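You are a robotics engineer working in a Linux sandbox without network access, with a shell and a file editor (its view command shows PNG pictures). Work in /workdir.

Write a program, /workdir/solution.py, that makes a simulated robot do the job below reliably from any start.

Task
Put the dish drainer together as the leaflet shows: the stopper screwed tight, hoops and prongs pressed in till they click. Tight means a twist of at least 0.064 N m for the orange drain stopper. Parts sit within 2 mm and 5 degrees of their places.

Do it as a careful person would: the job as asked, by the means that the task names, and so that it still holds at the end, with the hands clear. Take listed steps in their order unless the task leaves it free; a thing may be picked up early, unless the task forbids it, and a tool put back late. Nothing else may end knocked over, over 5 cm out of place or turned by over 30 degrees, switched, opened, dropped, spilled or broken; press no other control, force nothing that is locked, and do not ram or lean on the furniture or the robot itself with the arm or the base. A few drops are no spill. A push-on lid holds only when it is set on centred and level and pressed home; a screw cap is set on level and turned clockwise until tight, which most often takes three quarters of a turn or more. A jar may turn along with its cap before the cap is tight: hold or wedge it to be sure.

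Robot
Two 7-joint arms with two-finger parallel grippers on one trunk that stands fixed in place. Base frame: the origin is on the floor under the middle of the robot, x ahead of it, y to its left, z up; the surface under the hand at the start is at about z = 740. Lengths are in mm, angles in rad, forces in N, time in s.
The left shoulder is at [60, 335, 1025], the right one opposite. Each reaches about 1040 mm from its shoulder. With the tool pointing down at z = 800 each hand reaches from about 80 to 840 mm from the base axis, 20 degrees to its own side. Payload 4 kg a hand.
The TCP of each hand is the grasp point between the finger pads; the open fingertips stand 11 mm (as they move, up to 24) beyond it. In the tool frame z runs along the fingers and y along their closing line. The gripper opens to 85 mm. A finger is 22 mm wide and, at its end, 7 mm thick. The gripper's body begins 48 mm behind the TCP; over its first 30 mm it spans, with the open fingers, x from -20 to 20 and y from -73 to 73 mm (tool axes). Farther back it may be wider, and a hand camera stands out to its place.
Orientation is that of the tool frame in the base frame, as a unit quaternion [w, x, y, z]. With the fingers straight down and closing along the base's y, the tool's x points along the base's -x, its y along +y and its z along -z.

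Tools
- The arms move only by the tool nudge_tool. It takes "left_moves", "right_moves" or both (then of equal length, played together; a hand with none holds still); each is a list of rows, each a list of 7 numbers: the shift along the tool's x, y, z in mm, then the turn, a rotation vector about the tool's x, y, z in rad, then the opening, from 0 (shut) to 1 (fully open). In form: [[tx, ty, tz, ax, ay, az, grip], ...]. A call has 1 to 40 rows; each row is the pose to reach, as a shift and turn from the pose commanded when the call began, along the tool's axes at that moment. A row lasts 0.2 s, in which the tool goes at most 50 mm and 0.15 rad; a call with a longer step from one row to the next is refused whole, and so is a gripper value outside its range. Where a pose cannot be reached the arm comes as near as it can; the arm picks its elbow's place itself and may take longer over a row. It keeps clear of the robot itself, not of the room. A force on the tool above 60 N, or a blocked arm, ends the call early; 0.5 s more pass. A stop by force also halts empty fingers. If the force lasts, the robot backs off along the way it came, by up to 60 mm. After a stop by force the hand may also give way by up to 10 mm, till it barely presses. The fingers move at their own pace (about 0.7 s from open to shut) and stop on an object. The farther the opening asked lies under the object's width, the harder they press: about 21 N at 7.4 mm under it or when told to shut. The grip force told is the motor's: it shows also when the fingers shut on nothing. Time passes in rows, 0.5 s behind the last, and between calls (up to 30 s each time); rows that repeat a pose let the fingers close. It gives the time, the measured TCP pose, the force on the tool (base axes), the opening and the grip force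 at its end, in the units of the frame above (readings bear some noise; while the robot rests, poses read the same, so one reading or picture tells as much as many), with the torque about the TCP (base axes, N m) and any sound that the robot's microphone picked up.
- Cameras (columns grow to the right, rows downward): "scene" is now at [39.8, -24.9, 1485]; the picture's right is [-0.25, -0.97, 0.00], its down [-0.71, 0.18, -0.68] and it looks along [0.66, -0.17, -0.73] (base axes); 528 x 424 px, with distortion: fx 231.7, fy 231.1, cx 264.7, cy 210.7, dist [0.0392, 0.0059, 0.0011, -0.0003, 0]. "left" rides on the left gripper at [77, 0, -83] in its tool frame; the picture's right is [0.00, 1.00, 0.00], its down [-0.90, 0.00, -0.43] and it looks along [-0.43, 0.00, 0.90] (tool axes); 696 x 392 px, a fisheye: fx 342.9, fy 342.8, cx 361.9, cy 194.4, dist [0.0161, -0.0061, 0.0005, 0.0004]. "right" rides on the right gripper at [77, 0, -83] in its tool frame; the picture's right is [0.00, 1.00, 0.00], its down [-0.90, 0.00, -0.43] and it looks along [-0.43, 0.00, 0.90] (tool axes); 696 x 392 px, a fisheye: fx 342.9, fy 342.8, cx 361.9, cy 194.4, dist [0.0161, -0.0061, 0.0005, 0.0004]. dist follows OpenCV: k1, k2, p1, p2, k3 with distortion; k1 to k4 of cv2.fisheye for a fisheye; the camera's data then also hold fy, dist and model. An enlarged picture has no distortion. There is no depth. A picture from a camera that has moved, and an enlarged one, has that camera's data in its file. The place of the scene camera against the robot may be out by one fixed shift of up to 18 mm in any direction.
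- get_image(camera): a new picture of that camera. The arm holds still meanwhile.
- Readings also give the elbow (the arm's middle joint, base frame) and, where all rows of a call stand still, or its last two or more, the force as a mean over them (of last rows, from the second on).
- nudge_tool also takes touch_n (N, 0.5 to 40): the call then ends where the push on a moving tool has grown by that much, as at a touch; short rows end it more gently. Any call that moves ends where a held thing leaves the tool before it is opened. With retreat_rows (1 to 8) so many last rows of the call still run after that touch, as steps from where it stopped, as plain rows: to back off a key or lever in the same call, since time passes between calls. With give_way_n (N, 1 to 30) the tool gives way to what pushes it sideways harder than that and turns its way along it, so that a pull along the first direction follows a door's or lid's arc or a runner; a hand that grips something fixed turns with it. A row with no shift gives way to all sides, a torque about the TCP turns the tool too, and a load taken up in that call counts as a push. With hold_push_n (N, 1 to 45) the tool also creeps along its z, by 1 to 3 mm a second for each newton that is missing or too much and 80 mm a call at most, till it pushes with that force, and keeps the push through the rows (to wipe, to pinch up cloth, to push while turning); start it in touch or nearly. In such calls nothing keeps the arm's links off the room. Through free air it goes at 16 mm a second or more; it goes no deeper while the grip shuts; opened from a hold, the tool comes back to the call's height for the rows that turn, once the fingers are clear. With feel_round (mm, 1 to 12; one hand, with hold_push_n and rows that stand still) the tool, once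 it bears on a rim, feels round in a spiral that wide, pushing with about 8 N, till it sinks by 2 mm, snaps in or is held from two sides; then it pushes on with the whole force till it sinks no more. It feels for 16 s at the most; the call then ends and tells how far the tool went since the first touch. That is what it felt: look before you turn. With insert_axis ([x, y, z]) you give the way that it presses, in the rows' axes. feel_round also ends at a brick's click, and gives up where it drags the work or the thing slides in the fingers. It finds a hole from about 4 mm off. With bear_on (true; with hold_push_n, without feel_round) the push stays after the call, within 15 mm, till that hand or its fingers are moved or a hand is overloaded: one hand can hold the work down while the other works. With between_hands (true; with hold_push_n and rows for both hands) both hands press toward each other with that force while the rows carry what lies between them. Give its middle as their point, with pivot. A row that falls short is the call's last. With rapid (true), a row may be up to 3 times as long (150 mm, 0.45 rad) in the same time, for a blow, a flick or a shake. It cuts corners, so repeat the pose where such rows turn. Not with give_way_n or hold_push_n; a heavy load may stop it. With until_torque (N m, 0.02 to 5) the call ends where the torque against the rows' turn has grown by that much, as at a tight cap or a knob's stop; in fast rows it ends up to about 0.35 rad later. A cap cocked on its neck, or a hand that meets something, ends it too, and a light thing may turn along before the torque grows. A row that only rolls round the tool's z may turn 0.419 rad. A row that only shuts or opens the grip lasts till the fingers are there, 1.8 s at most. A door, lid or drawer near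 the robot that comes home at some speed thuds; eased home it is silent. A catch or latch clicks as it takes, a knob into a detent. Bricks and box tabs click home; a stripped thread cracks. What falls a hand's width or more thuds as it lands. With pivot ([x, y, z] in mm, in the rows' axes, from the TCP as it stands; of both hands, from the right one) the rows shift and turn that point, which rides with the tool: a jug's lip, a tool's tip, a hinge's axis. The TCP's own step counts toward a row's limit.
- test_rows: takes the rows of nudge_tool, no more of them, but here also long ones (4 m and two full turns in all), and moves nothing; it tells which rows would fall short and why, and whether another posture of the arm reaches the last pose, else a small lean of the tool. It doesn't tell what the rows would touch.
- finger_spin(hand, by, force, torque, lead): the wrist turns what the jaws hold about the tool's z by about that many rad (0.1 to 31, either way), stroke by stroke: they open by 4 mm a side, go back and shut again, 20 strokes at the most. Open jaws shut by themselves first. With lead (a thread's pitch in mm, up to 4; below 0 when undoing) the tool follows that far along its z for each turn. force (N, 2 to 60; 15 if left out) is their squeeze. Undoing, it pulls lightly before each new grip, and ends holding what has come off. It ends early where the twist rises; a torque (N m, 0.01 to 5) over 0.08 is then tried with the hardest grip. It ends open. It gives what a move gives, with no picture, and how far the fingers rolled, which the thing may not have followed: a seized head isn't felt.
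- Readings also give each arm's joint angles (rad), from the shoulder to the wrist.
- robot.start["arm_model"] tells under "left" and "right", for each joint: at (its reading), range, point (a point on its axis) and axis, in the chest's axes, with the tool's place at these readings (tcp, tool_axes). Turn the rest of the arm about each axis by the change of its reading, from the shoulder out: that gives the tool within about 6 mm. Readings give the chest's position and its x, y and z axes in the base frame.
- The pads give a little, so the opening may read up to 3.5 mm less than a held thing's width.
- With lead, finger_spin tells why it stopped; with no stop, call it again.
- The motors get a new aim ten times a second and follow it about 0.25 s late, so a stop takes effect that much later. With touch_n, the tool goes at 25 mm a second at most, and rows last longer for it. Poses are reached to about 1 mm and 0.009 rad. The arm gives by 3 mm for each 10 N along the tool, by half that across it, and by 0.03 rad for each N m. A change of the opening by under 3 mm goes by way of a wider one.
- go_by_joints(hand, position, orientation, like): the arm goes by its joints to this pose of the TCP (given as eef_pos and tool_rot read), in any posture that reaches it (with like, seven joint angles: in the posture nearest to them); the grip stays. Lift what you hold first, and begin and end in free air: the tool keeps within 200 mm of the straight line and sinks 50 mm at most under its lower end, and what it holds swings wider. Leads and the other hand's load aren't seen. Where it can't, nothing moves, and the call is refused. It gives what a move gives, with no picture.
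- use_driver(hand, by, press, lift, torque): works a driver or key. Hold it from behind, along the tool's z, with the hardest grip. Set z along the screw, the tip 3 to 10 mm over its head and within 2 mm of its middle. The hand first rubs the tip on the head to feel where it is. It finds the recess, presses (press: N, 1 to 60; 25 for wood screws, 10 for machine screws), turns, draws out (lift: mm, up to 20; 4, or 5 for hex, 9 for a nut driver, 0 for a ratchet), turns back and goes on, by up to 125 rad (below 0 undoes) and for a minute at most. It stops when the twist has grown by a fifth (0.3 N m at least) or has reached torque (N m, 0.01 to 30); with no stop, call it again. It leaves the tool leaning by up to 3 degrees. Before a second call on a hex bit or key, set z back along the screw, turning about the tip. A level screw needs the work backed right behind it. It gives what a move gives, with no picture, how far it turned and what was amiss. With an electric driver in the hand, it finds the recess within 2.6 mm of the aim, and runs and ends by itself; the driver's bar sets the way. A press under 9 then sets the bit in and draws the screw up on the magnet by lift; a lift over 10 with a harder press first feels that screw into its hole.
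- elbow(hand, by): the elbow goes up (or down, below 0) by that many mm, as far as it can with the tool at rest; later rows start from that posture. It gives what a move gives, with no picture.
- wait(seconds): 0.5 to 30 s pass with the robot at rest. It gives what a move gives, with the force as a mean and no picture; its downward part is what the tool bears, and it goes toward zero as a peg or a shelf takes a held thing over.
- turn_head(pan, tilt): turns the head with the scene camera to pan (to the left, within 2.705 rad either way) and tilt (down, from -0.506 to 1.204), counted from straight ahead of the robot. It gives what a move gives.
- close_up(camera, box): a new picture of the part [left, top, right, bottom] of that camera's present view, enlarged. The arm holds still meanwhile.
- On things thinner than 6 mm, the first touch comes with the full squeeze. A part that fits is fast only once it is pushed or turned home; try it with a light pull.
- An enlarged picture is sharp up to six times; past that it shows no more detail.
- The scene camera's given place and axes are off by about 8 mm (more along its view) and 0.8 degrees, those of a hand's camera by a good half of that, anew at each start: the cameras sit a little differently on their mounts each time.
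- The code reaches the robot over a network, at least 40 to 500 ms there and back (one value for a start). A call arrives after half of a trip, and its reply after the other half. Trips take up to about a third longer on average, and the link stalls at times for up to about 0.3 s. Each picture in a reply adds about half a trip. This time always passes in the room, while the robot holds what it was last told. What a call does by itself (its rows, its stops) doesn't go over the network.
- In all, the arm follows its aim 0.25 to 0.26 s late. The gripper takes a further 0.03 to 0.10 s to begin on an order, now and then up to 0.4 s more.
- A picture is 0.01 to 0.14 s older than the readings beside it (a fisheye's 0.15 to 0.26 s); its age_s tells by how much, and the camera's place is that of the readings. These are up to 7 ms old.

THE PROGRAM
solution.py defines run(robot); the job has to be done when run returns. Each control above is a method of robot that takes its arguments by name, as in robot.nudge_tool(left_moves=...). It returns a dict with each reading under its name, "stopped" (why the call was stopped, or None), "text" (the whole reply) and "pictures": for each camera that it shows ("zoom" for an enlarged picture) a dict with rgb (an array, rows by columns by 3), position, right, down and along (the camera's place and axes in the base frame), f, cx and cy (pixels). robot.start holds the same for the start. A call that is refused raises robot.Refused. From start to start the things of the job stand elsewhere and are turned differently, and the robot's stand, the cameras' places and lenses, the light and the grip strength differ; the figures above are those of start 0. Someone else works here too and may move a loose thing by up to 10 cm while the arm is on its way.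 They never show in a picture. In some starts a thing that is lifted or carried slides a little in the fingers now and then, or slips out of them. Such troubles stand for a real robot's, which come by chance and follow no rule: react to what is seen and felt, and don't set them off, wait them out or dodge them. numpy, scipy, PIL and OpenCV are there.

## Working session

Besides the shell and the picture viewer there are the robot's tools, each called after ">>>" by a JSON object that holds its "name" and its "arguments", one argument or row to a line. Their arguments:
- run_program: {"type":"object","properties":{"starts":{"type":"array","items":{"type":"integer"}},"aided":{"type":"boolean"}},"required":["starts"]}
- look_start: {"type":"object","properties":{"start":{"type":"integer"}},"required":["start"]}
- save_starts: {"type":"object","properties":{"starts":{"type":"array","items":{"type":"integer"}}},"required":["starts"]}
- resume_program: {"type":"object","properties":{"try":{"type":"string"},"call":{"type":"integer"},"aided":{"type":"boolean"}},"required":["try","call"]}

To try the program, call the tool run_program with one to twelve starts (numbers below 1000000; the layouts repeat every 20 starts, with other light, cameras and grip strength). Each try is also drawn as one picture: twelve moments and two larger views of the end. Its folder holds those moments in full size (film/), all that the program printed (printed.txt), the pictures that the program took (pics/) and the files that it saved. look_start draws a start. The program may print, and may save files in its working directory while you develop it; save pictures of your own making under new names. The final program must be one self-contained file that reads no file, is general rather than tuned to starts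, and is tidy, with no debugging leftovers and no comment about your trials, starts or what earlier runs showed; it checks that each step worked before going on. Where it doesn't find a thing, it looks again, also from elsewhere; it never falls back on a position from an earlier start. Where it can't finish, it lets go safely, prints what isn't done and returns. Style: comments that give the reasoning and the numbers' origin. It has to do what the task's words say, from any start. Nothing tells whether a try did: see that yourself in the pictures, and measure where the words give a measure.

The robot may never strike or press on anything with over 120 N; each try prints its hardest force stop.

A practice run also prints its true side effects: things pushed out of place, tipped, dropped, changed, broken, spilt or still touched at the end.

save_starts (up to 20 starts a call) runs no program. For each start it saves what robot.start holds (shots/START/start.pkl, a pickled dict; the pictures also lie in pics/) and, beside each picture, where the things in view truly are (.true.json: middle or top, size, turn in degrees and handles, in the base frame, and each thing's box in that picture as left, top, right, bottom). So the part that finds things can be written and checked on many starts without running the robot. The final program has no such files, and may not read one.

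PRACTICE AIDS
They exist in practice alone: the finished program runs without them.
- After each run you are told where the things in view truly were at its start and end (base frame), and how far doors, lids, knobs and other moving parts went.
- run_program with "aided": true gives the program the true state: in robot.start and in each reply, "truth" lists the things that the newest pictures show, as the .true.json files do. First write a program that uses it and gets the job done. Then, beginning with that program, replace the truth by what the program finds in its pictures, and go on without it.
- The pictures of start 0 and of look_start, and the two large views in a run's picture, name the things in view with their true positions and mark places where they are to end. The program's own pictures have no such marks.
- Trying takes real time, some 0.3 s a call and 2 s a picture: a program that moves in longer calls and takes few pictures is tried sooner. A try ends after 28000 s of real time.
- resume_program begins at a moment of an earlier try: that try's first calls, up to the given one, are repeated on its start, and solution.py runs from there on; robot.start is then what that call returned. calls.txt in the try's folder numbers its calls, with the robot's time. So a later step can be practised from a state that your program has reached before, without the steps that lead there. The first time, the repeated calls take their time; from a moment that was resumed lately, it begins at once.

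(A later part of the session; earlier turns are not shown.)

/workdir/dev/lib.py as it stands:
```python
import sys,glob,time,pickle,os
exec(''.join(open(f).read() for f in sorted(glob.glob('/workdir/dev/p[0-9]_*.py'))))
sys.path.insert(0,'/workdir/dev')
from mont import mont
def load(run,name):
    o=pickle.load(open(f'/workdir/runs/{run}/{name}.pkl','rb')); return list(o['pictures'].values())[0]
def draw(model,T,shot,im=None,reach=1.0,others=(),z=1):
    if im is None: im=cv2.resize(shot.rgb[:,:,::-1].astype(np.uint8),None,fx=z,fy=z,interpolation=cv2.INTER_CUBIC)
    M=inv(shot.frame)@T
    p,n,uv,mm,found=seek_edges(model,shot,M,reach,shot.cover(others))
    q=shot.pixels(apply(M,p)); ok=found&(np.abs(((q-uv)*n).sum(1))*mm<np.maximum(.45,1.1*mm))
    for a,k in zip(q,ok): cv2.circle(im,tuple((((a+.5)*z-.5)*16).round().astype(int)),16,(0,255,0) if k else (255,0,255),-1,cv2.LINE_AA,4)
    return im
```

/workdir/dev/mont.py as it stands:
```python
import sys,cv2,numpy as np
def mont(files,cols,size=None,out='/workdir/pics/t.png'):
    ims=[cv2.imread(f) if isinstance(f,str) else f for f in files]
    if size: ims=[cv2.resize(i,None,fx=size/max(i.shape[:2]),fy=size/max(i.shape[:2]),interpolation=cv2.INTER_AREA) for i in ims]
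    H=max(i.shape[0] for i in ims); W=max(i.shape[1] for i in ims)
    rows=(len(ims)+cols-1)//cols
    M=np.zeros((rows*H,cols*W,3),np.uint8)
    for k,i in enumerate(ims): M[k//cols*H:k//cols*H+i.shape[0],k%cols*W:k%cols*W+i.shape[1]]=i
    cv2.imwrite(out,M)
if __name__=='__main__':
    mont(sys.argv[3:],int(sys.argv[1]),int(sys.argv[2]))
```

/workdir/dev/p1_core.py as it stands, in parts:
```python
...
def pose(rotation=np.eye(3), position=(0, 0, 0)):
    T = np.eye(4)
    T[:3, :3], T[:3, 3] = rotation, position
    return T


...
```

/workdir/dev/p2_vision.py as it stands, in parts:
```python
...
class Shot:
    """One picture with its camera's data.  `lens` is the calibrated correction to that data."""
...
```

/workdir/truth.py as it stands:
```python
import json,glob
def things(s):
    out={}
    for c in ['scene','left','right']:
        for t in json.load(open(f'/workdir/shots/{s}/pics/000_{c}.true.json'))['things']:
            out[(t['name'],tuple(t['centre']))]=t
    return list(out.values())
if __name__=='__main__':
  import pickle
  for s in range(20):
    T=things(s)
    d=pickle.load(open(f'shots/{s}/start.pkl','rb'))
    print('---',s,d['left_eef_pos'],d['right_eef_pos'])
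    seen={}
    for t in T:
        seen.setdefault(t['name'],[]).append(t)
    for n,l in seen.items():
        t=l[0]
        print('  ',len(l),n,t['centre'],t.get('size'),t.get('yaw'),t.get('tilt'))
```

```bash
cd /workdir && python3 truth.py | cut -c1-130 | grep -v -i -E "cloth|shirt|tub|table" | head -230; ls runs/003_start3 runs/004_start3 runs/005_start3 runs/006_start3
```

```text
--- 0 [502.2, 207.3, 1043.2] [425.5, -174.2, 1059.0]
   1 teal drainer base [699.0, -230.0, 751.0] [300.0, 200.0, 22.0] 67.0 0
   1 white cutlery holder [752.0, -514.0, 781.0] [48.0, 80.0, 72.0] 131.0 7
   1 orange cutlery divider [562.0, -495.0, 793.0] [42.0, 2.0, 88.0] -88.0 0
   6 white plate hoop [612.0, 213.0, 791.0] [11.0, 91.0, 84.0] -85.0 0
   4 orange glass prong [518.0, 191.0, 797.0] [17.0, 17.0, 96.0] 95.0 0
   1 orange drain stopper [489.0, -401.0, 754.0] [25.0, 25.0, 28.0] 13.0 0
   1 hoop board [585.0, 106.0, 750.0] [260.0, 190.0, 21.0] -85.0 0
--- 1 [476.8, 260.4, 1068.8] [441.1, -129.9, 1061.1]
   1 teal drainer base [587.0, -243.0, 751.0] [300.0, 200.0, 22.0] 83.0 0
   1 white cutlery holder [368.0, -366.0, 776.0] [48.0, 80.0, 72.0] -65.0 0
   1 orange cutlery divider [429.0, -488.0, 793.0] [42.0, 2.0, 88.0] -91.0 0
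   6 white plate hoop [544.0, 236.0, 791.0] [11.0, 91.0, 84.0] -86.0 0
   4 orange glass prong [451.0, 215.0, 797.0] [17.0, 17.0, 96.0] 94.0 0
   1 orange drain stopper [618.0, -460.0, 754.0] [25.0, 25.0, 28.0] 31.0 0
   1 hoop board [517.0, 129.0, 750.0] [260.0, 190.0, 21.0] -86.0 0
--- 2 [474.1, 265.6, 1048.3] [491.0, -232.8, 1022.0]
   1 teal drainer base [514.0, -224.0, 751.0] [300.0, 200.0, 22.0] 145.0 0
   1 white cutlery holder [478.0, -560.0, 785.0] [48.0, 80.0, 72.0] 80.0 0
   1 orange cutlery divider [431.0, -472.0, 793.0] [42.0, 2.0, 88.0] -96.0 0
   6 white plate hoop [550.0, 214.0, 791.0] [11.0, 91.0, 84.0] -86.0 0
   4 orange glass prong [456.0, 193.0, 797.0] [17.0, 17.0, 96.0] 94.0 0
   1 orange drain stopper [635.0, -513.0, 754.0] [25.0, 25.0, 28.0] 32.0 0
   1 hoop board [522.0, 107.0, 750.0] [260.0, 190.0, 21.0] -86.0 0
--- 3 [485.5, 357.6, 1026.2] [454.0, -71.5, 1037.8]
   1 teal drainer base [391.0, -167.0, 751.0] [300.0, 200.0, 22.0] 86.0 0
   1 white cutlery holder [516.0, -391.0, 785.0] [48.0, 80.0, 72.0] 72.0 0
   1 orange cutlery divider [379.0, -424.0, 793.0] [42.0, 2.0, 88.0] -88.0 0
   6 white plate hoop [447.0, 266.0, 791.0] [11.0, 91.0, 84.0] -76.0 0
   4 orange glass prong [358.0, 229.0, 797.0] [17.0, 17.0, 96.0] 104.0 0
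   1 orange drain stopper [411.0, -423.0, 763.0] [25.0, 25.0, 28.0] 82.0 0
   1 hoop board [437.0, 156.0, 750.0] [260.0, 190.0, 21.0] -76.0 0
--- 4 [490.5, 234.3, 1035.1] [423.2, -180.1, 1062.7]
   1 teal drainer base [671.0, -226.0, 751.0] [300.0, 200.0, 22.0] 89.0 0
   1 white cutlery holder [731.0, -507.0, 785.0] [48.0, 80.0, 72.0] 15.0 0
   1 orange cutlery divider [670.0, -484.0, 793.0] [42.0, 2.0, 88.0] -85.0 0
   6 white plate hoop [731.0, 214.0, 791.0] [11.0, 91.0, 84.0] -81.0 0
   4 orange glass prong [639.0, 184.0, 797.0] [17.0, 17.0, 96.0] 99.0 0
   1 orange drain stopper [596.0, -476.0, 754.0] [25.0, 25.0, 28.0] -75.0 0
   1 hoop board [712.0, 104.0, 750.0] [260.0, 190.0, 21.0] -81.0 0
--- 5 [491.7, 231.1, 1024.3] [517.5, -165.8, 1006.0]
   1 teal drainer base [409.0, -186.0, 751.0] [300.0, 200.0, 22.0] 179.0 0
   1 white cutlery holder [408.0, -478.0, 785.0] [48.0, 80.0, 72.0] -128.0 0
   1 orange cutlery divider [333.0, -386.0, 793.0] [42.0, 2.0, 88.0] -98.0 0
   6 white plate hoop [426.0, 263.0, 791.0] [11.0, 91.0, 84.0] -83.0 0
   4 orange glass prong [334.0, 237.0, 797.0] [17.0, 17.0, 96.0] 97.0 0
   1 orange drain stopper [386.0, -326.0, 753.0] [25.0, 25.0, 28.0] -15.0 90
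   1 hoop board [404.0, 155.0, 750.0] [260.0, 190.0, 21.0] -83.0 0
   1 dish drainer leaflet [783.0, -234.0, 873.0] [420.0, 193.0, 265.0] -96.0 0
--- 6 [499.1, 215.2, 1036.2] [499.5, -214.4, 1047.0]
   1 teal drainer base [527.0, -223.0, 751.0] [300.0, 200.0, 22.0] 18.0 0
   1 white cutlery holder [509.0, -598.0, 785.0] [48.0, 80.0, 72.0] 147.0 0
   1 orange cutlery divider [387.0, -523.0, 793.0] [42.0, 2.0, 88.0] -93.0 0
   6 white plate hoop [471.0, 184.0, 791.0] [11.0, 91.0, 84.0] -85.0 0
   4 orange glass prong [378.0, 161.0, 797.0] [17.0, 17.0, 96.0] 95.0 0
   1 orange drain stopper [512.0, -429.0, 754.0] [25.0, 25.0, 28.0] -120.0 0
   1 hoop board [445.0, 76.0, 750.0] [260.0, 190.0, 21.0] -85.0 0
--- 7 [511.2, 363.6, 1032.1] [433.3, -153.5, 1069.3]
   1 teal drainer base [495.0, -194.0, 751.0] [300.0, 200.0, 22.0] 179.0 0
   1 white cutlery holder [580.0, -476.0, 776.0] [48.0, 80.0, 72.0] -161.0 0
   1 orange cutlery divider [380.0, -430.0, 793.0] [42.0, 2.0, 88.0] -93.0 0
   6 white plate hoop [471.0, 279.0, 791.0] [11.0, 91.0, 84.0] -88.0 0
   4 orange glass prong [377.0, 261.0, 797.0] [17.0, 17.0, 96.0] 92.0 0
   1 orange drain stopper [516.0, -416.0, 763.0] [25.0, 25.0, 28.0] 82.0 0
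--- 8 [515.8, 171.1, 992.3] [496.6, -221.5, 1060.6]
   1 teal drainer base [475.0, -277.0, 751.0] [300.0, 200.0, 22.0] -19.0 0
   1 white cutlery holder [519.0, -607.0, 782.0] [48.0, 80.0, 72.0] 81.0 8
   1 orange cutlery divider [330.0, -538.0, 793.0] [42.0, 2.0, 88.0] -83.0 0
   6 white plate hoop [441.0, 187.0, 791.0] [11.0, 91.0, 84.0] -94.0 0
   4 orange glass prong [345.0, 178.0, 797.0] [17.0, 17.0, 96.0] 86.0 0
   1 orange drain stopper [251.0, -444.0, 754.0] [25.0, 25.0, 28.0] 14.0 0
   1 hoop board [399.0, 85.0, 750.0] [260.0, 190.0, 21.0] -94.0 0
--- 9 [527.8, 129.4, 985.6] [512.9, -360.4, 1024.3]
   1 teal drainer base [511.0, -303.0, 751.0] [300.0, 200.0, 22.0] -92.0 0
   1 white cutlery holder [316.0, -536.0, 776.0] [48.0, 80.0, 72.0] 88.0 0
   1 orange cutlery divider [417.0, -572.0, 793.0] [42.0, 2.0, 88.0] -90.0 0
   6 white plate hoop [510.0, 116.0, 791.0] [11.0, 91.0, 84.0] -96.0 0
   4 orange glass prong [414.0, 111.0, 797.0] [17.0, 17.0, 96.0] 84.0 0
   1 orange drain stopper [339.0, -686.0, 754.0] [25.0, 25.0, 28.0] -127.0 0
   1 hoop board [464.0, 15.0, 750.0] [260.0, 190.0, 21.0] -96.0 0
--- 10 [511.7, 183.2, 994.2] [536.0, -325.8, 1003.6]
   1 teal drainer base [497.0, -270.0, 751.0] [300.0, 200.0, 22.0] 169.0 0
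   1 white cutlery holder [512.0, -580.0, 782.0] [48.0, 80.0, 72.0] -160.0 13
   1 orange cutlery divider [325.0, -529.0, 793.0] [42.0, 2.0, 88.0] -80.0 0
   6 white plate hoop [429.0, 172.0, 791.0] [11.0, 91.0, 84.0] -81.0 0
   4 orange glass prong [337.0, 143.0, 797.0] [17.0, 17.0, 96.0] 99.0 0
   1 orange drain stopper [469.0, -488.0, 763.0] [25.0, 25.0, 28.0] 155.0 0
   1 hoop board [411.0, 63.0, 750.0] [260.0, 190.0, 21.0] -81.0 0
   1 dish drainer leaflet [780.0, -250.0, 873.0] [420.0, 193.0, 265.0] -90.0 0
--- 11 [525.7, 137.7, 1025.4] [468.9, -275.4, 1038.5]
   1 teal drainer base [417.0, -297.0, 751.0] [300.0, 200.0, 22.0] 156.0 0
   1 white cutlery holder [412.0, -701.0, 782.0] [48.0, 80.0, 72.0] 129.0 8
   1 orange cutlery divider [336.0, -536.0, 793.0] [42.0, 2.0, 88.0] -106.0 0
   6 white plate hoop [411.0, 179.0, 791.0] [11.0, 91.0, 84.0] -86.0 0
   4 orange glass prong [317.0, 157.0, 797.0] [17.0, 17.0, 96.0] 94.0 0
   1 orange drain stopper [237.0, -550.0, 754.0] [25.0, 25.0, 28.0] -101.0 0
   1 hoop board [384.0, 72.0, 750.0] [260.0, 190.0, 21.0] -86.0 0
--- 12 [535.4, 326.2, 987.9] [500.9, -210.6, 1047.6]
   1 teal drainer base [465.0, -210.0, 751.0] [300.0, 200.0, 22.0] -81.0 0
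   1 white cutlery holder [382.0, -500.0, 785.0] [48.0, 80.0, 72.0] 3.0 0
   1 orange cutlery divider [327.0, -517.0, 793.0] [42.0, 2.0, 88.0] -74.0 0
   6 white plate hoop [444.0, 211.0, 791.0] [11.0, 91.0, 84.0] -100.0 0
   4 orange glass prong [348.0, 213.0, 797.0] [17.0, 17.0, 96.0] 80.0 0
   1 orange drain stopper [501.0, -508.0, 752.0] [25.0, 25.0, 28.0] -107.0 65
--- 13 [468.1, 276.0, 1015.2] [514.5, -175.2, 977.6]
   1 teal drainer base [435.0, -204.0, 751.0] [300.0, 200.0, 22.0] 91.0 0
   1 white cutlery holder [246.0, -485.0, 776.0] [48.0, 80.0, 72.0] 175.0 0
   1 orange cutlery divider [354.0, -544.0, 793.0] [42.0, 2.0, 88.0] -60.0 0
   6 white plate hoop [443.0, 224.0, 791.0] [11.0, 91.0, 84.0] -94.0 0
   4 orange glass prong [347.0, 216.0, 797.0] [17.0, 17.0, 96.0] 86.0 0
   1 orange drain stopper [488.0, -392.0, 754.0] [25.0, 25.0, 28.0] -137.0 0
   1 dish drainer leaflet [762.0, -174.0, 873.0] [420.0, 193.0, 265.0] -93.0 0
   1 hoop board [401.0, 122.0, 750.0] [260.0, 190.0, 21.0] -94.0 0
--- 14 [451.8, 84.3, 1058.1] [465.5, -280.7, 1025.8]
   1 teal drainer base [500.0, -334.0, 751.0] [300.0, 200.0, 22.0] -158.0 0
   1 white cutlery holder [468.0, -632.0, 785.0] [48.0, 80.0, 72.0] 17.0 0
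   1 orange cutlery divider [409.0, -559.0, 793.0] [42.0, 2.0, 88.0] -102.0 0
   6 white plate hoop [496.0, 136.0, 791.0] [11.0, 91.0, 84.0] -93.0 0
   4 orange glass prong [401.0, 126.0, 797.0] [17.0, 17.0, 96.0] 87.0 0
   1 orange drain stopper [290.0, -438.0, 754.0] [25.0, 25.0, 28.0] -150.0 0
   1 hoop board [456.0, 33.0, 750.0] [260.0, 190.0, 21.0] -93.0 0
   1 dish drainer leaflet [804.0, -397.0, 873.0] [420.0, 193.0, 265.0] -91.0 0
--- 15 [488.6, 237.7, 1043.2] [510.8, -185.7, 1001.4]
   1 teal drainer base [411.0, -198.0, 751.0] [300.0, 200.0, 22.0] -90.0 0
   1 white cutlery holder [256.0, -348.0, 776.0] [48.0, 80.0, 72.0] 161.0 0
   1 orange cutlery divider [363.0, -497.0, 793.0] [42.0, 2.0, 88.0] -77.0 0
   6 white plate hoop [418.0, 231.0, 791.0] [11.0, 91.0, 84.0] -94.0 0
   4 orange glass prong [322.0, 222.0, 797.0] [17.0, 17.0, 96.0] 86.0 0
   1 orange drain stopper [509.0, -377.0, 754.0] [25.0, 25.0, 28.0] 170.0 0
   1 dish drainer leaflet [768.0, -108.0, 873.0] [420.0, 193.0, 265.0] -109.0 0
   1 hoop board [376.0, 129.0, 750.0] [260.0, 190.0, 21.0] -94.0 0
--- 16 [532.9, 105.4, 1024.3] [567.0, -389.7, 1005.5]
   1 teal drainer base [506.0, -312.0, 751.0] [300.0, 200.0, 22.0] -16.0 0
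   1 white cutlery holder [497.0, -634.0, 785.0] [48.0, 80.0, 72.0] -49.0 0
   1 orange cutlery divider [383.0, -540.0, 793.0] [42.0, 2.0, 88.0] -97.0 0
   6 white plate hoop [510.0, 113.0, 791.0] [11.0, 91.0, 84.0] -93.0 0
   4 orange glass prong [414.0, 102.0, 797.0] [17.0, 17.0, 96.0] 87.0 0
   1 orange drain stopper [291.0, -512.0, 754.0] [25.0, 25.0, 28.0] 178.0 0
   1 hoop board [470.0, 9.0, 750.0] [260.0, 190.0, 21.0] -93.0 0
   1 dish drainer leaflet [830.0, -252.0, 873.0] [420.0, 193.0, 265.0] -92.0 0
--- 17 [500.4, 212.6, 1033.1] [506.4, -196.8, 999.0]
   1 teal drainer base [509.0, -200.0, 751.0] [300.0, 200.0, 22.0] 89.0 0
   1 white cutlery holder [341.0, -266.0, 776.0] [48.0, 80.0, 72.0] -55.0 0
   1 orange cutlery divider [339.0, -456.0, 793.0] [42.0, 2.0, 88.0] -107.0 0
   6 white plate hoop [414.0, 213.0, 791.0] [11.0, 91.0, 84.0] -85.0 0
   4 orange glass prong [321.0, 190.0, 797.0] [17.0, 17.0, 96.0] 95.0 0
   1 orange drain stopper [425.0, -590.0, 763.0] [25.0, 25.0, 28.0] -18.0 0
   1 dish drainer leaflet [772.0, -152.0, 873.0] [420.0, 193.0, 265.0] -85.0 0
   1 hoop board [388.0, 106.0, 750.0] [260.0, 190.0, 21.0] -85.0 0
--- 18 [486.8, 241.1, 983.0] [490.7, -233.9, 1041.5]
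   1 teal drainer base [517.0, -219.0, 751.0] [300.0, 200.0, 22.0] 2.0 0
   1 white cutlery holder [458.0, -667.0, 776.0] [48.0, 80.0, 72.0] -76.0 0
   1 orange cutlery divider [381.0, -498.0, 793.0] [42.0, 2.0, 88.0] -80.0 0
   6 white plate hoop [496.0, 179.0, 791.0] [11.0, 91.0, 84.0] -87.0 0
   4 orange glass prong [402.0, 158.0, 797.0] [17.0, 17.0, 96.0] 93.0 0
   1 orange drain stopper [287.0, -495.0, 754.0] [25.0, 25.0, 28.0] -170.0 180
   1 hoop board [467.0, 72.0, 750.0] [260.0, 190.0, 21.0] -87.0 0
--- 19 [433.6, 153.2, 1054.5] [424.3, -177.3, 1063.9]
   1 teal drainer base [589.0, -200.0, 751.0] [300.0, 200.0, 22.0] 178.0 0
   1 white cutlery holder [485.0, -451.0, 782.0] [48.0, 80.0, 72.0] 80.0 11
   1 orange cutlery divider [423.0, -526.0, 793.0] [42.0, 2.0, 88.0] -80.0 0
   6 white plate hoop [544.0, 170.0, 791.0] [11.0, 91.0, 84.0] -86.0 0
   4 orange glass prong [450.0, 149.0, 797.0] [17.0, 17.0, 96.0] 94.0 0
   1 orange drain stopper [642.0, -503.0, 754.0] [25.0, 25.0, 28.0] -50.0 0
   1 hoop board [516.0, 63.0, 750.0] [260.0, 190.0, 21.0] -86.0 0
runs/003_start3:
base.pkl
base0.pkl
base0z.pkl
base1.pkl
base1z.pkl
base2.pkl
base2z.pkl
base3.pkl
base3z.pkl
baseside.pkl
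basesidez.pkl
basez.pkl
calls.txt
div.pkl
divz.pkl
film
film.png
holder.pkl
holder2.pkl
holder2z.pkl
holderz.pkl
hoop.pkl
hoopz.pkl
my_base0_right.png
my_base0z_zoom.png
my_base1_right.png
my_base1z_zoom.png
my_base2_right.png
my_base2z_zoom.png
my_base3_right.png
my_base3z_zoom.png
my_base_right.png
my_baseside_right.png
my_basesidez_zoom.png
my_basez_zoom.png
my_div_right.png
my_divz_zoom.png
my_holder2_right.png
my_holder2z_zoom.png
my_holder_right.png
my_holderz_zoom.png
my_hoop_right.png
my_hoopz_zoom.png
my_prong_right.png
my_prongz_zoom.png
my_stop_right.png
my_stopz_zoom.png
pics
printed.txt
prong.pkl
prongz.pkl
solution.py
stop.pkl
stopz.pkl

runs/004_start3:
calls.txt
film
film.png
g0.pkl
g0z.pkl
g1.pkl
g1z.pkl
g2.pkl
g2z.pkl
g3.pkl
g3z.pkl
my_g0_left.png
my_g0z_zoom.png
my_g1_left.png
my_g1z_zoom.png
my_g2_left.png
my_g2z_zoom.png
my_g3_left.png
my_g3z_zoom.png
my_v0_0_right.png
my_v0_0z_zoom.png
my_v0_1_right.png
my_v0_1z_zoom.png
my_v0_2_right.png
my_v0_2z_zoom.png
my_v0_3_right.png
my_v0_3z_zoom.png
my_v0_right.png
my_v0z_zoom.png
my_v1_0_right.png
my_v1_0z_zoom.png
my_v1_1_right.png
my_v1_1z_zoom.png
my_v1_2_right.png
my_v1_2z_zoom.png
my_v1_3_right.png
my_v1_3z_zoom.png
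my_v1_right.png
my_v1z_zoom.png
my_v2_0_right.png
my_v2_0z_zoom.png
my_v2_1_right.png
my_v2_1z_zoom.png
my_v2_2_right.png
my_v2_2z_zoom.png
my_v2_3_right.png
my_v2_3z_zoom.png
my_v2_right.png
my_v2z_zoom.png
my_v3_0_right.png
my_v3_0z_zoom.png
my_v3_1_right.png
my_v3_1z_zoom.png
my_v3_2_right.png
my_v3_2z_zoom.png
my_v3_3_right.png
my_v3_3z_zoom.png
my_v3_right.png
my_v3z_zoom.png
my_v4_0_right.png
my_v4_0z_zoom.png
my_v4_1_right.png
my_v4_1z_zoom.png
my_v4_2_right.png
my_v4_2z_zoom.png
my_v4_3_right.png
my_v4_3z_zoom.png
my_v4_right.png
my_v4z_zoom.png
my_v5_0_right.png
my_v5_0z_zoom.png
my_v5_1_right.png
my_v5_1z_zoom.png
my_v5_2_right.png
my_v5_2z_zoom.png
my_v5_3_right.png
my_v5_3z_zoom.png
my_v5_right.png
my_v5z_zoom.png
my_v6_0_right.png
my_v6_0z_zoom.png
my_v6_1_right.png
my_v6_1z_zoom.png
my_v6_2_right.png
my_v6_2z_zoom.png
my_v6_3_right.png
my_v6_3z_zoom.png
my_v6_right.png
my_v6z_zoom.png
my_v7_0_right.png
my_v7_0z_zoom.png
my_v7_1_right.png
my_v7_1z_zoom.png
my_v7_2_right.png
my_v7_2z_zoom.png
my_v7_3_right.png
my_v7_3z_zoom.png
my_v7_right.png
my_v7z_zoom.png
pics
printed.txt
solution.py
v0.pkl
v0_0.pkl
v0_0z.pkl
v0_1.pkl
v0_1z.pkl
v0_2.pkl
v0_2z.pkl
v0_3.pkl
v0_3z.pkl
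v0z.pkl
v1.pkl
v1_0.pkl
v1_0z.pkl
v1_1.pkl
v1_1z.pkl
v1_2.pkl
v1_2z.pkl
v1_3.pkl
v1_3z.pkl
v1z.pkl
v2.pkl
v2_0.pkl
v2_0z.pkl
v2_1.pkl
v2_1z.pkl
v2_2.pkl
v2_2z.pkl
v2_3.pkl
v2_3z.pkl
v2z.pkl
v3.pkl
v3_0.pkl
v3_0z.pkl
v3_1.pkl
v3_1z.pkl
v3_2.pkl
v3_2z.pkl
v3_3.pkl
v3_3z.pkl
v3z.pkl
v4.pkl
v4_0.pkl
v4_0z.pkl
v4_1.pkl
v4_1z.pkl
v4_2.pkl
v4_2z.pkl
v4_3.pkl
v4_3z.pkl
v4z.pkl
v5.pkl
v5_0.pkl
v5_0z.pkl
v5_1.pkl
v5_1z.pkl
v5_2.pkl
v5_2z.pkl
v5_3.pkl
v5_3z.pkl
v5z.pkl
v6.pkl
v6_0.pkl
v6_0z.pkl
v6_1.pkl
v6_1z.pkl
v6_2.pkl
v6_2z.pkl
v6_3.pkl
v6_3z.pkl
v6z.pkl
v7.pkl
v7_0.pkl
v7_0z.pkl
v7_1.pkl
v7_1z.pkl
v7_2.pkl
v7_2z.pkl
v7_3.pkl
v7_3z.pkl
v7z.pkl

runs/005_start3:
calls.txt
film
film.png
hoopL.pkl
hoopL2.pkl
hoopL2z.pkl
hoopLz.pkl
hoopR.pkl
hoopRz.pkl
hoopin.pkl
hoopinz.pkl
my_hoopL2_left.png
my_hoopL2z_zoom.png
my_hoopL_left.png
my_hoopLz_zoom.png
my_hoopR_right.png
my_hoopRz_zoom.png
my_hoopin_left.png
my_hoopinz_zoom.png
my_prongL2_left.png
my_prongL2z_zoom.png
my_prongL_left.png
my_prongLz_zoom.png
my_prongR_right.png
my_prongRz_zoom.png
my_prongin_left.png
my_pronginz_zoom.png
pics
printed.txt
prongL.pkl
prongL2.pkl
prongL2z.pkl
prongLz.pkl
prongR.pkl
prongRz.pkl
prongin.pkl
pronginz.pkl
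solution.py
x.pkl

runs/006_start3:
calls.txt
divL.pkl
divL2.pkl
divL2z.pkl
divLz.pkl
divR.pkl
divRz.pkl
film
film.png
hdiv.pkl
hdiv2.pkl
hdiv2z.pkl
hdivz.pkl
hholder.pkl
hholderz.pkl
holderL.pkl
holderL2.pkl
holderL2z.pkl
holderLz.pkl
holderR.pkl
holderRz.pkl
holdertop.pkl
holdertopz.pkl
my_divL2_left.png
my_divL2z_zoom.png
my_divL_left.png
my_divLz_zoom.png
my_divR_right.png
my_divRz_zoom.png
my_hdiv2_right.png
my_hdiv2z_zoom.png
my_hdiv_right.png
my_hdivz_zoom.png
my_hholder_right.png
my_hholderz_zoom.png
my_holderL2_left.png
my_holderL2z_zoom.png
my_holderL_left.png
my_holderLz_zoom.png
my_holderR_right.png
my_holderRz_zoom.png
my_holdertop_right.png
my_holdertopz_zoom.png
my_stopL2_left.png
my_stopL2z_zoom.png
my_stopL_left.png
my_stopLz_zoom.png
my_stopR_right.png
my_stopRz_zoom.png
pics
printed.txt
solution.py
stopL.pkl
stopL2.pkl
stopL2z.pkl
stopLz.pkl
stopR.pkl
stopRz.pkl
```

View /workdir/start0/pics/000_scene.png

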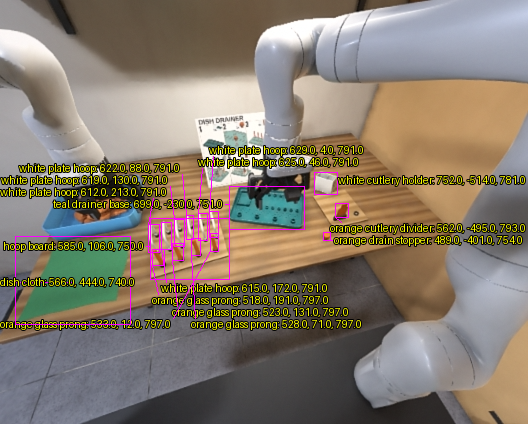

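```bash
cd /workdir && python3 dev/mont.py 3 600 runs/005_start3/my_hoopR_right.png runs/005_start3/my_prongR_right.png runs/006_start3/my_stopR_right.png runs/005_start3/my_hoopRz_zoom.png runs/005_start3/my_prongRz_zoom.png runs/006_start3/my_stopRz_zoom.png runs/006_start3/my_holderRz_zoom.png runs/006_start3/my_divRz_zoom.png runs/003_start3/my_hoopz_zoom.png
```

```text
(no output)
```

View /workdir/pics/t.png

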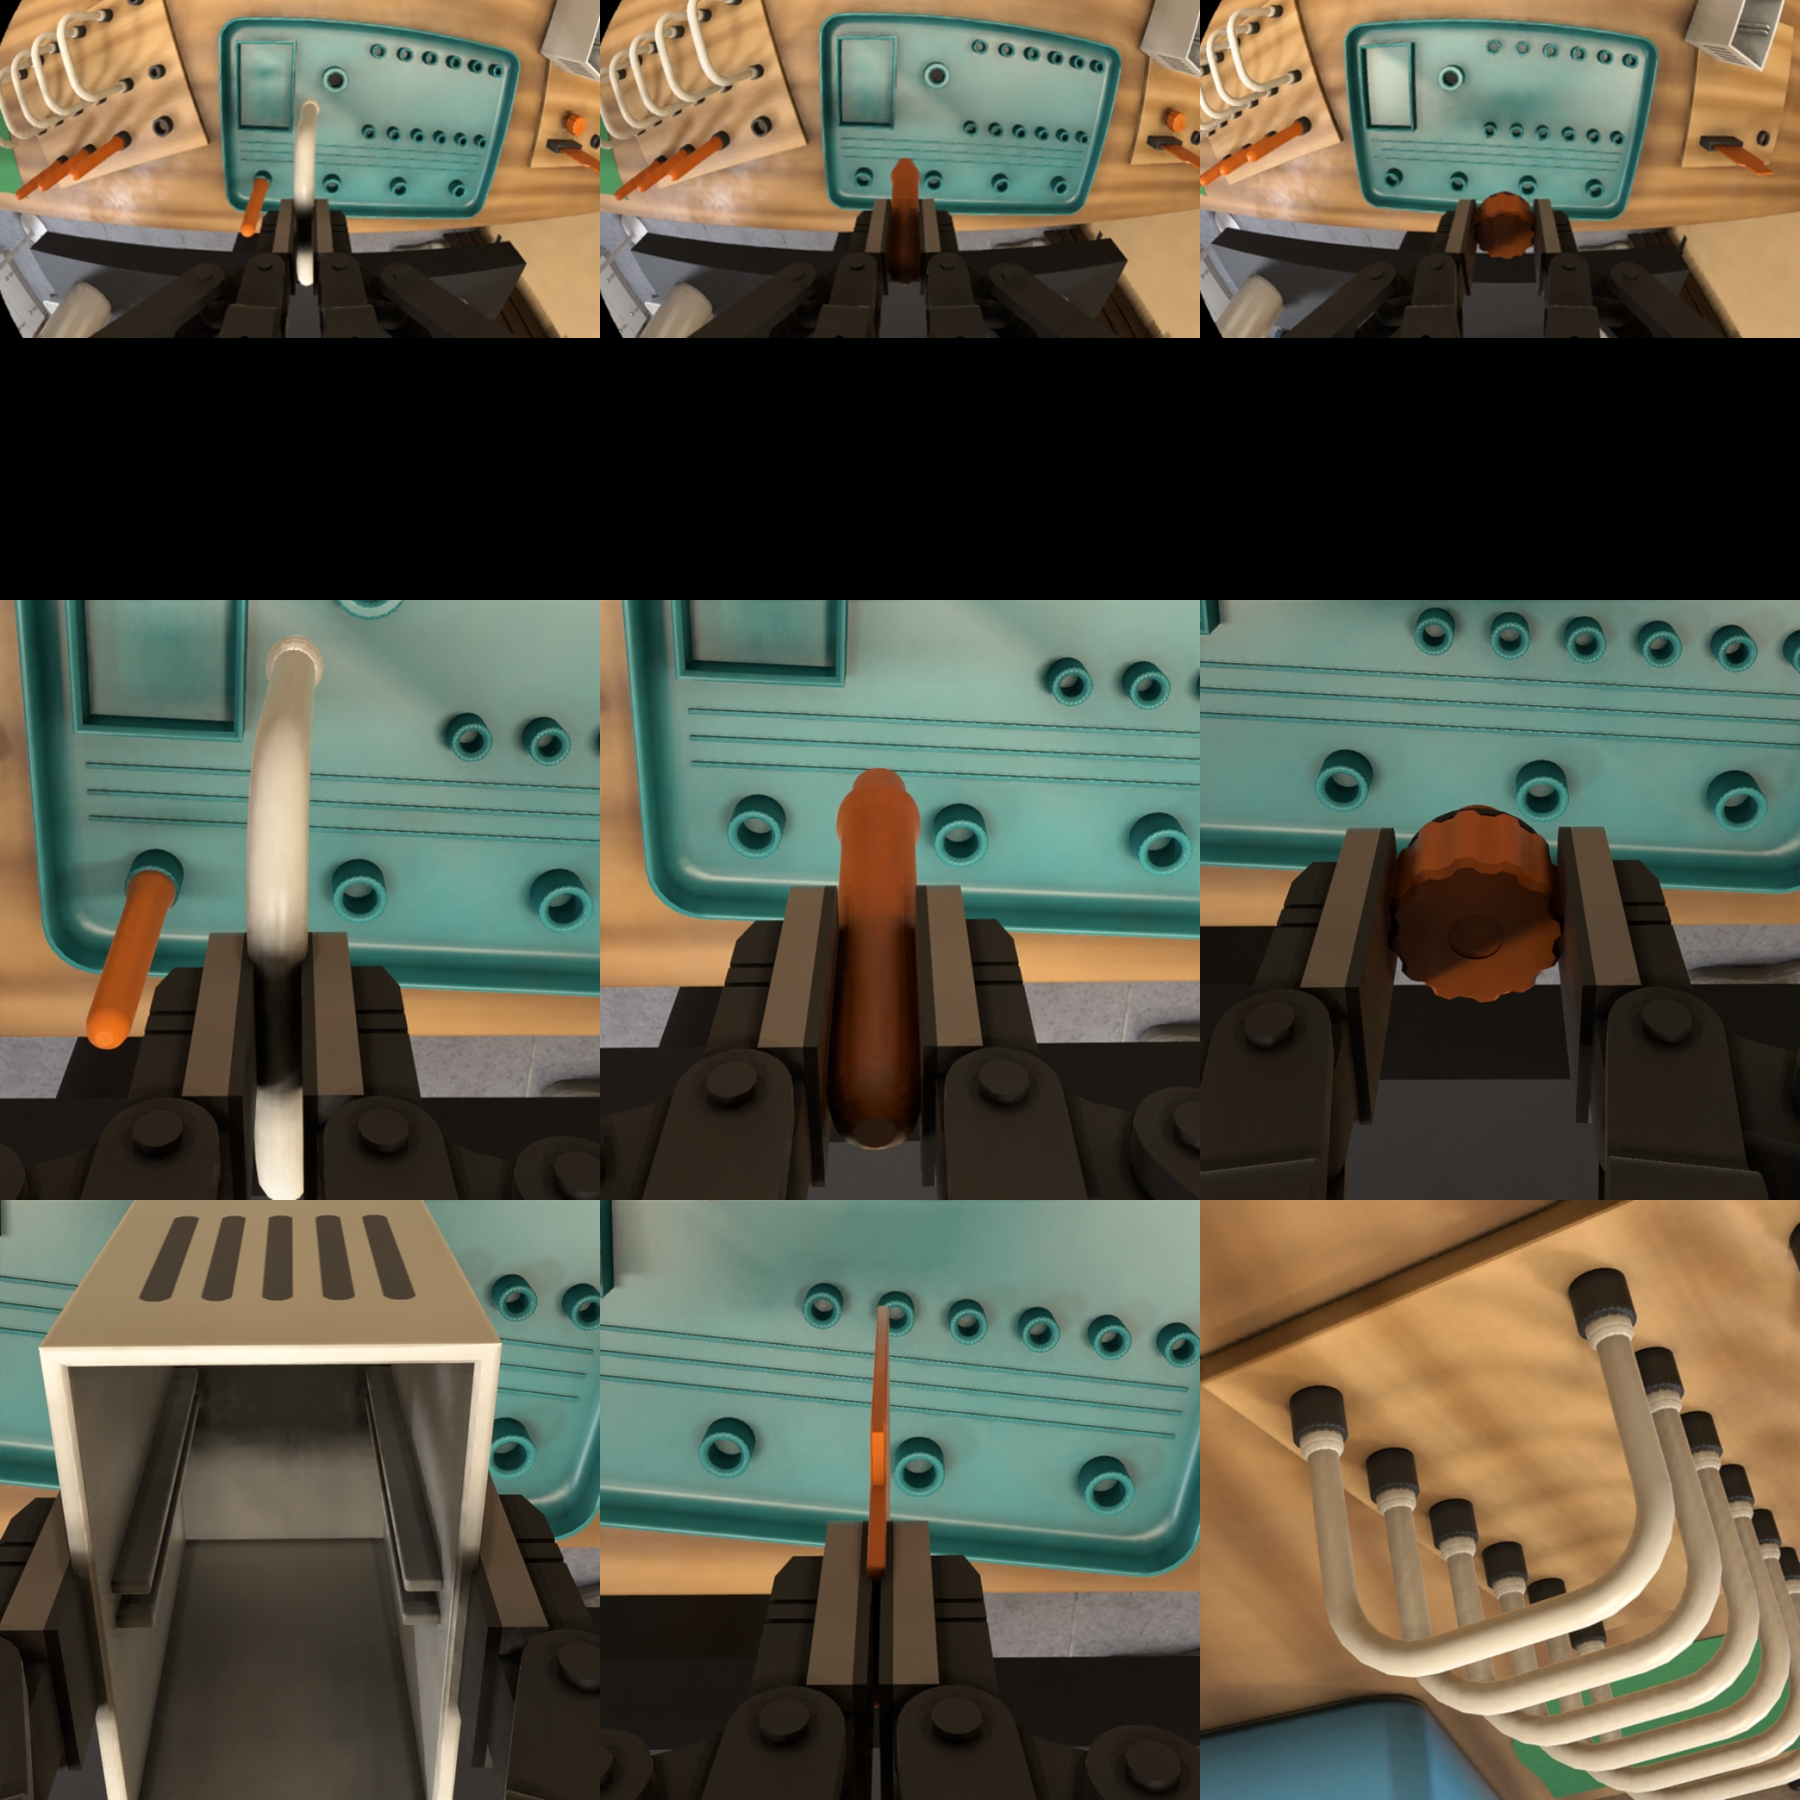

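```bash
cd /workdir && python3 - <<'E'
import sys; sys.path.insert(0,'dev')
from lib import *
for s in range(0,20,3):
    d=pickle.load(open(f'shots/{s}/start.pkl','rb'))
    q=d['right_tool_rot']; T=pose(Rotation.from_quat([*q[1:],q[0]]).as_matrix(),d['right_eef_pos'])
    S=Shot(d['pictures']['right']); M=inv(T)@S.given
    print(s,np.round(M[:3,3],2),np.round(M[:3,2],4),np.round(M[:3,0],4),S.f,S.middle,S.dist)
print(d['text']); print(d['arm_model']['right'])
o=pickle.load(open('runs/006_start3/divRz.pkl','rb')); print(o.keys()); print(o['text']); print({k:v for k,v in o['pictures']['zoom'].items() if k!='rgb'})
E
cat runs/008_start3/printed.txt | cut -c1-220 | head -60
```

```text
0 [ 76.1   0.3 -82.9] [-0.4306  0.0011  0.9025] [-1.0e-04  1.0e+00 -1.3e-03] [342.9 342.8] [361.9 194.4] [ 0.0161 -0.0061  0.0005  0.0004]
3 [ 77.1   0.6 -83.2] [-0.4295 -0.0011  0.9031] [-2.e-03  1.e+00  3.e-04] [342.9 342.8] [361.9 194.4] [ 0.0161 -0.0061  0.0005  0.0004]
6 [ 77.53  -0.73 -82.96] [-0.4284 -0.0012  0.9036] [-1.7e-03  1.0e+00  5.0e-04] [342.9 342.8] [361.9 194.4] [ 0.0161 -0.0061  0.0005  0.0004]
9 [ 77.13  -1.2  -83.15] [-4.287e-01  2.000e-04  9.035e-01] [-3.e-04  1.e+00 -3.e-04] [342.9 342.8] [361.9 194.4] [ 0.0161 -0.0061  0.0005  0.0004]
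12 [ 76.9  -0.6 -83.3] [-4.293e-01  3.000e-04  9.032e-01] [-0.0017  1.     -0.0011] [342.9 342.8] [361.9 194.4] [ 0.0161 -0.0061  0.0005  0.0004]
15 [ 75.83  -0.4  -83.45] [-0.4296  0.0023  0.903 ] [ 6.0e-04  1.0e+00 -2.2e-03] [342.9 342.8] [361.9 194.4] [ 0.0161 -0.0061  0.0005  0.0004]
18 [ 76.73  -1.   -83.05] [-0.4304  0.0013  0.9026] [ 9.e-04  1.e+00 -1.e-03] [342.9 342.8] [361.9 194.4] [ 0.0161 -0.0061  0.0005  0.0004]
t: 0.0
left_eef_pos: [486.8, 241.1, 983.0]
left_tool_rot: [0.0, -0.001, 1.0, -0.001]
left_wrist_force: [-0.1, 0.1, 0.1]
left_torque: [-0.03, -0.03, 0.0]
left_finger_gap: 85.1
left_finger_force: 0.0
left_joint angles: [-0.276, 0.452, -0.705, 1.606, 0.307, 1.197, 2.648]
left_elbow: [231.7, 384.5, 1403.8]
right_eef_pos: [490.7, -233.9, 1041.5]
right_tool_rot: [0.001, 0.0, 1.0, 0.0]
right_wrist_force: [-0.1, 0.3, 0.5]
right_torque: [0.0, 0.01, -0.01]
right_finger_gap: 85.4
right_finger_force: 0.1
right_joint angles: [-0.463, 0.559, -1.141, 1.452, 0.506, 1.452, 2.461]
right_elbow: [247.8, -435.1, 1384.8]
chest position: [0.1, 0.0, 1024.8]
chest axes: [[1.0, 0.0004, 0.0], [-0.0004, 1.0, 0.0], [0.0, 0.0, 1.0]]
head pan, tilt: [-0.421, 0.962]
{'at': [-0.46199, 0.55781, -1.14232, 1.45194, 0.50684, 1.45142, 2.46109], 'range': [[-3.05433, 3.05433], [-2.19911, 2.19911], [-3.05433, 3.05433], [0.03491, 2.53073], [-3.05433, 3.05433], [-2.04204, 2.04204], [-3.05433, 3.05433]], 'point': [[60.0, -330.0, -128.4], [57.6, -334.8, 0.0], [154.5, -390.2, 178.5], [250.9, -435.2, 360.0], [408.6, -300.5, 338.5], [490.3, -234.2, 326.1], [490.4, -234.1, 158.6]], 'axis': [[0.0, 0.0, 1.0], [0.4458, 0.8951, 0.0], [-0.4739, 0.236, -0.8484], [-0.5055, 0.716, 0.4815], [-0.7721, -0.6244, 0.1179], [-0.6289, 0.7775, -0.0006], [-0.0013, -0.0003, 1.0]], 'slides': [False, False, False, False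, False, False, False], 'tcp': [490.6, -234.0, 16.6], 'tool_axes': [[-1.0, 0.0004, -0.0013], [0.0004, 1.0, 0.0003], [0.0013, 0.0003, -1.0]]}
dict_keys(['stopped', 'text', '2.90 times; it has an f, cx and cy of its own', 'truth', 'pictures', 'pose'])
2.90 times; it has an f, cx and cy of its own
{'position': array([ 476.4, -179.7, 1042.9]), 'right': array([-4.0e-04, -1.0e+00,  1.2e-03]), 'down': array([-9.017e-01,  8.000e-04,  4.324e-01]), 'along': array([-0.4324, -0.001 , -0.9017]), 'f': 994.8, 'cx': 347.4, 'cy': 265.6, 'age_s': 0.207}
free 0.0 0.017 -0.192
spin t 137.8 [ 437.7 -125.   783.9] [ 0.01  -0.014  2.048] F [0.3, 0.1, -0.1] T [-0.03, 0.03, -0.05] gap 38.4 0.0 the twist at the wrist rose to the torque asked for ['fingers rolled: 1.658', 'strokes: 3', 'stopped: the 
[([439.0, -126.0, 760.0], 150.0, 0), ([382.0, -153.0, 751.0], 72.0, 0)]
open 0.0 0.021 2.048
grip -0.021 0.02 2.048
turn -0.024 0.023 1.962
[([439.0, -126.0, 760.0], 149.0, 0), ([383.0, -152.0, 751.0], 72.0, 0)]
turn -0.13 0.024 1.882
turn 0.074 0.037 1.813
turn 0.521 0.042 1.745
[([439.0, -126.0, 760.0], 146.0, 0), ([383.0, -152.0, 751.0], 72.0, 0)]
turn 0.486 0.034 1.666
turn 0.274 0.019 1.576
turn 0.35 0.036 1.499
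[([440.0, -126.0, 760.0], 146.0, 0), ([383.0, -152.0, 751.0], 71.0, 0)]
turn 0.264 0.031 1.418
turn 0.178 0.023 1.335
turn 0.108 0.02 1.253
[([440.0, -126.0, 760.0], 146.0, 0), ([383.0, -152.0, 751.0], 71.0, 0)]
turn 0.024 0.028 1.175
turn -0.12 0.01 1.082
turn 0.222 0.099 1.015
[([439.0, -126.0, 760.0], 146.0, 0), ([383.0, -152.0, 751.0], 71.0, 0)]
turn 0.531 0.068 0.942
turn 0.394 0.04 0.858
turn 0.416 0.04 0.784
[([439.0, -126.0, 760.0], 146.0, 0), ([382.0, -151.0, 751.0], 71.0, 0)]
```

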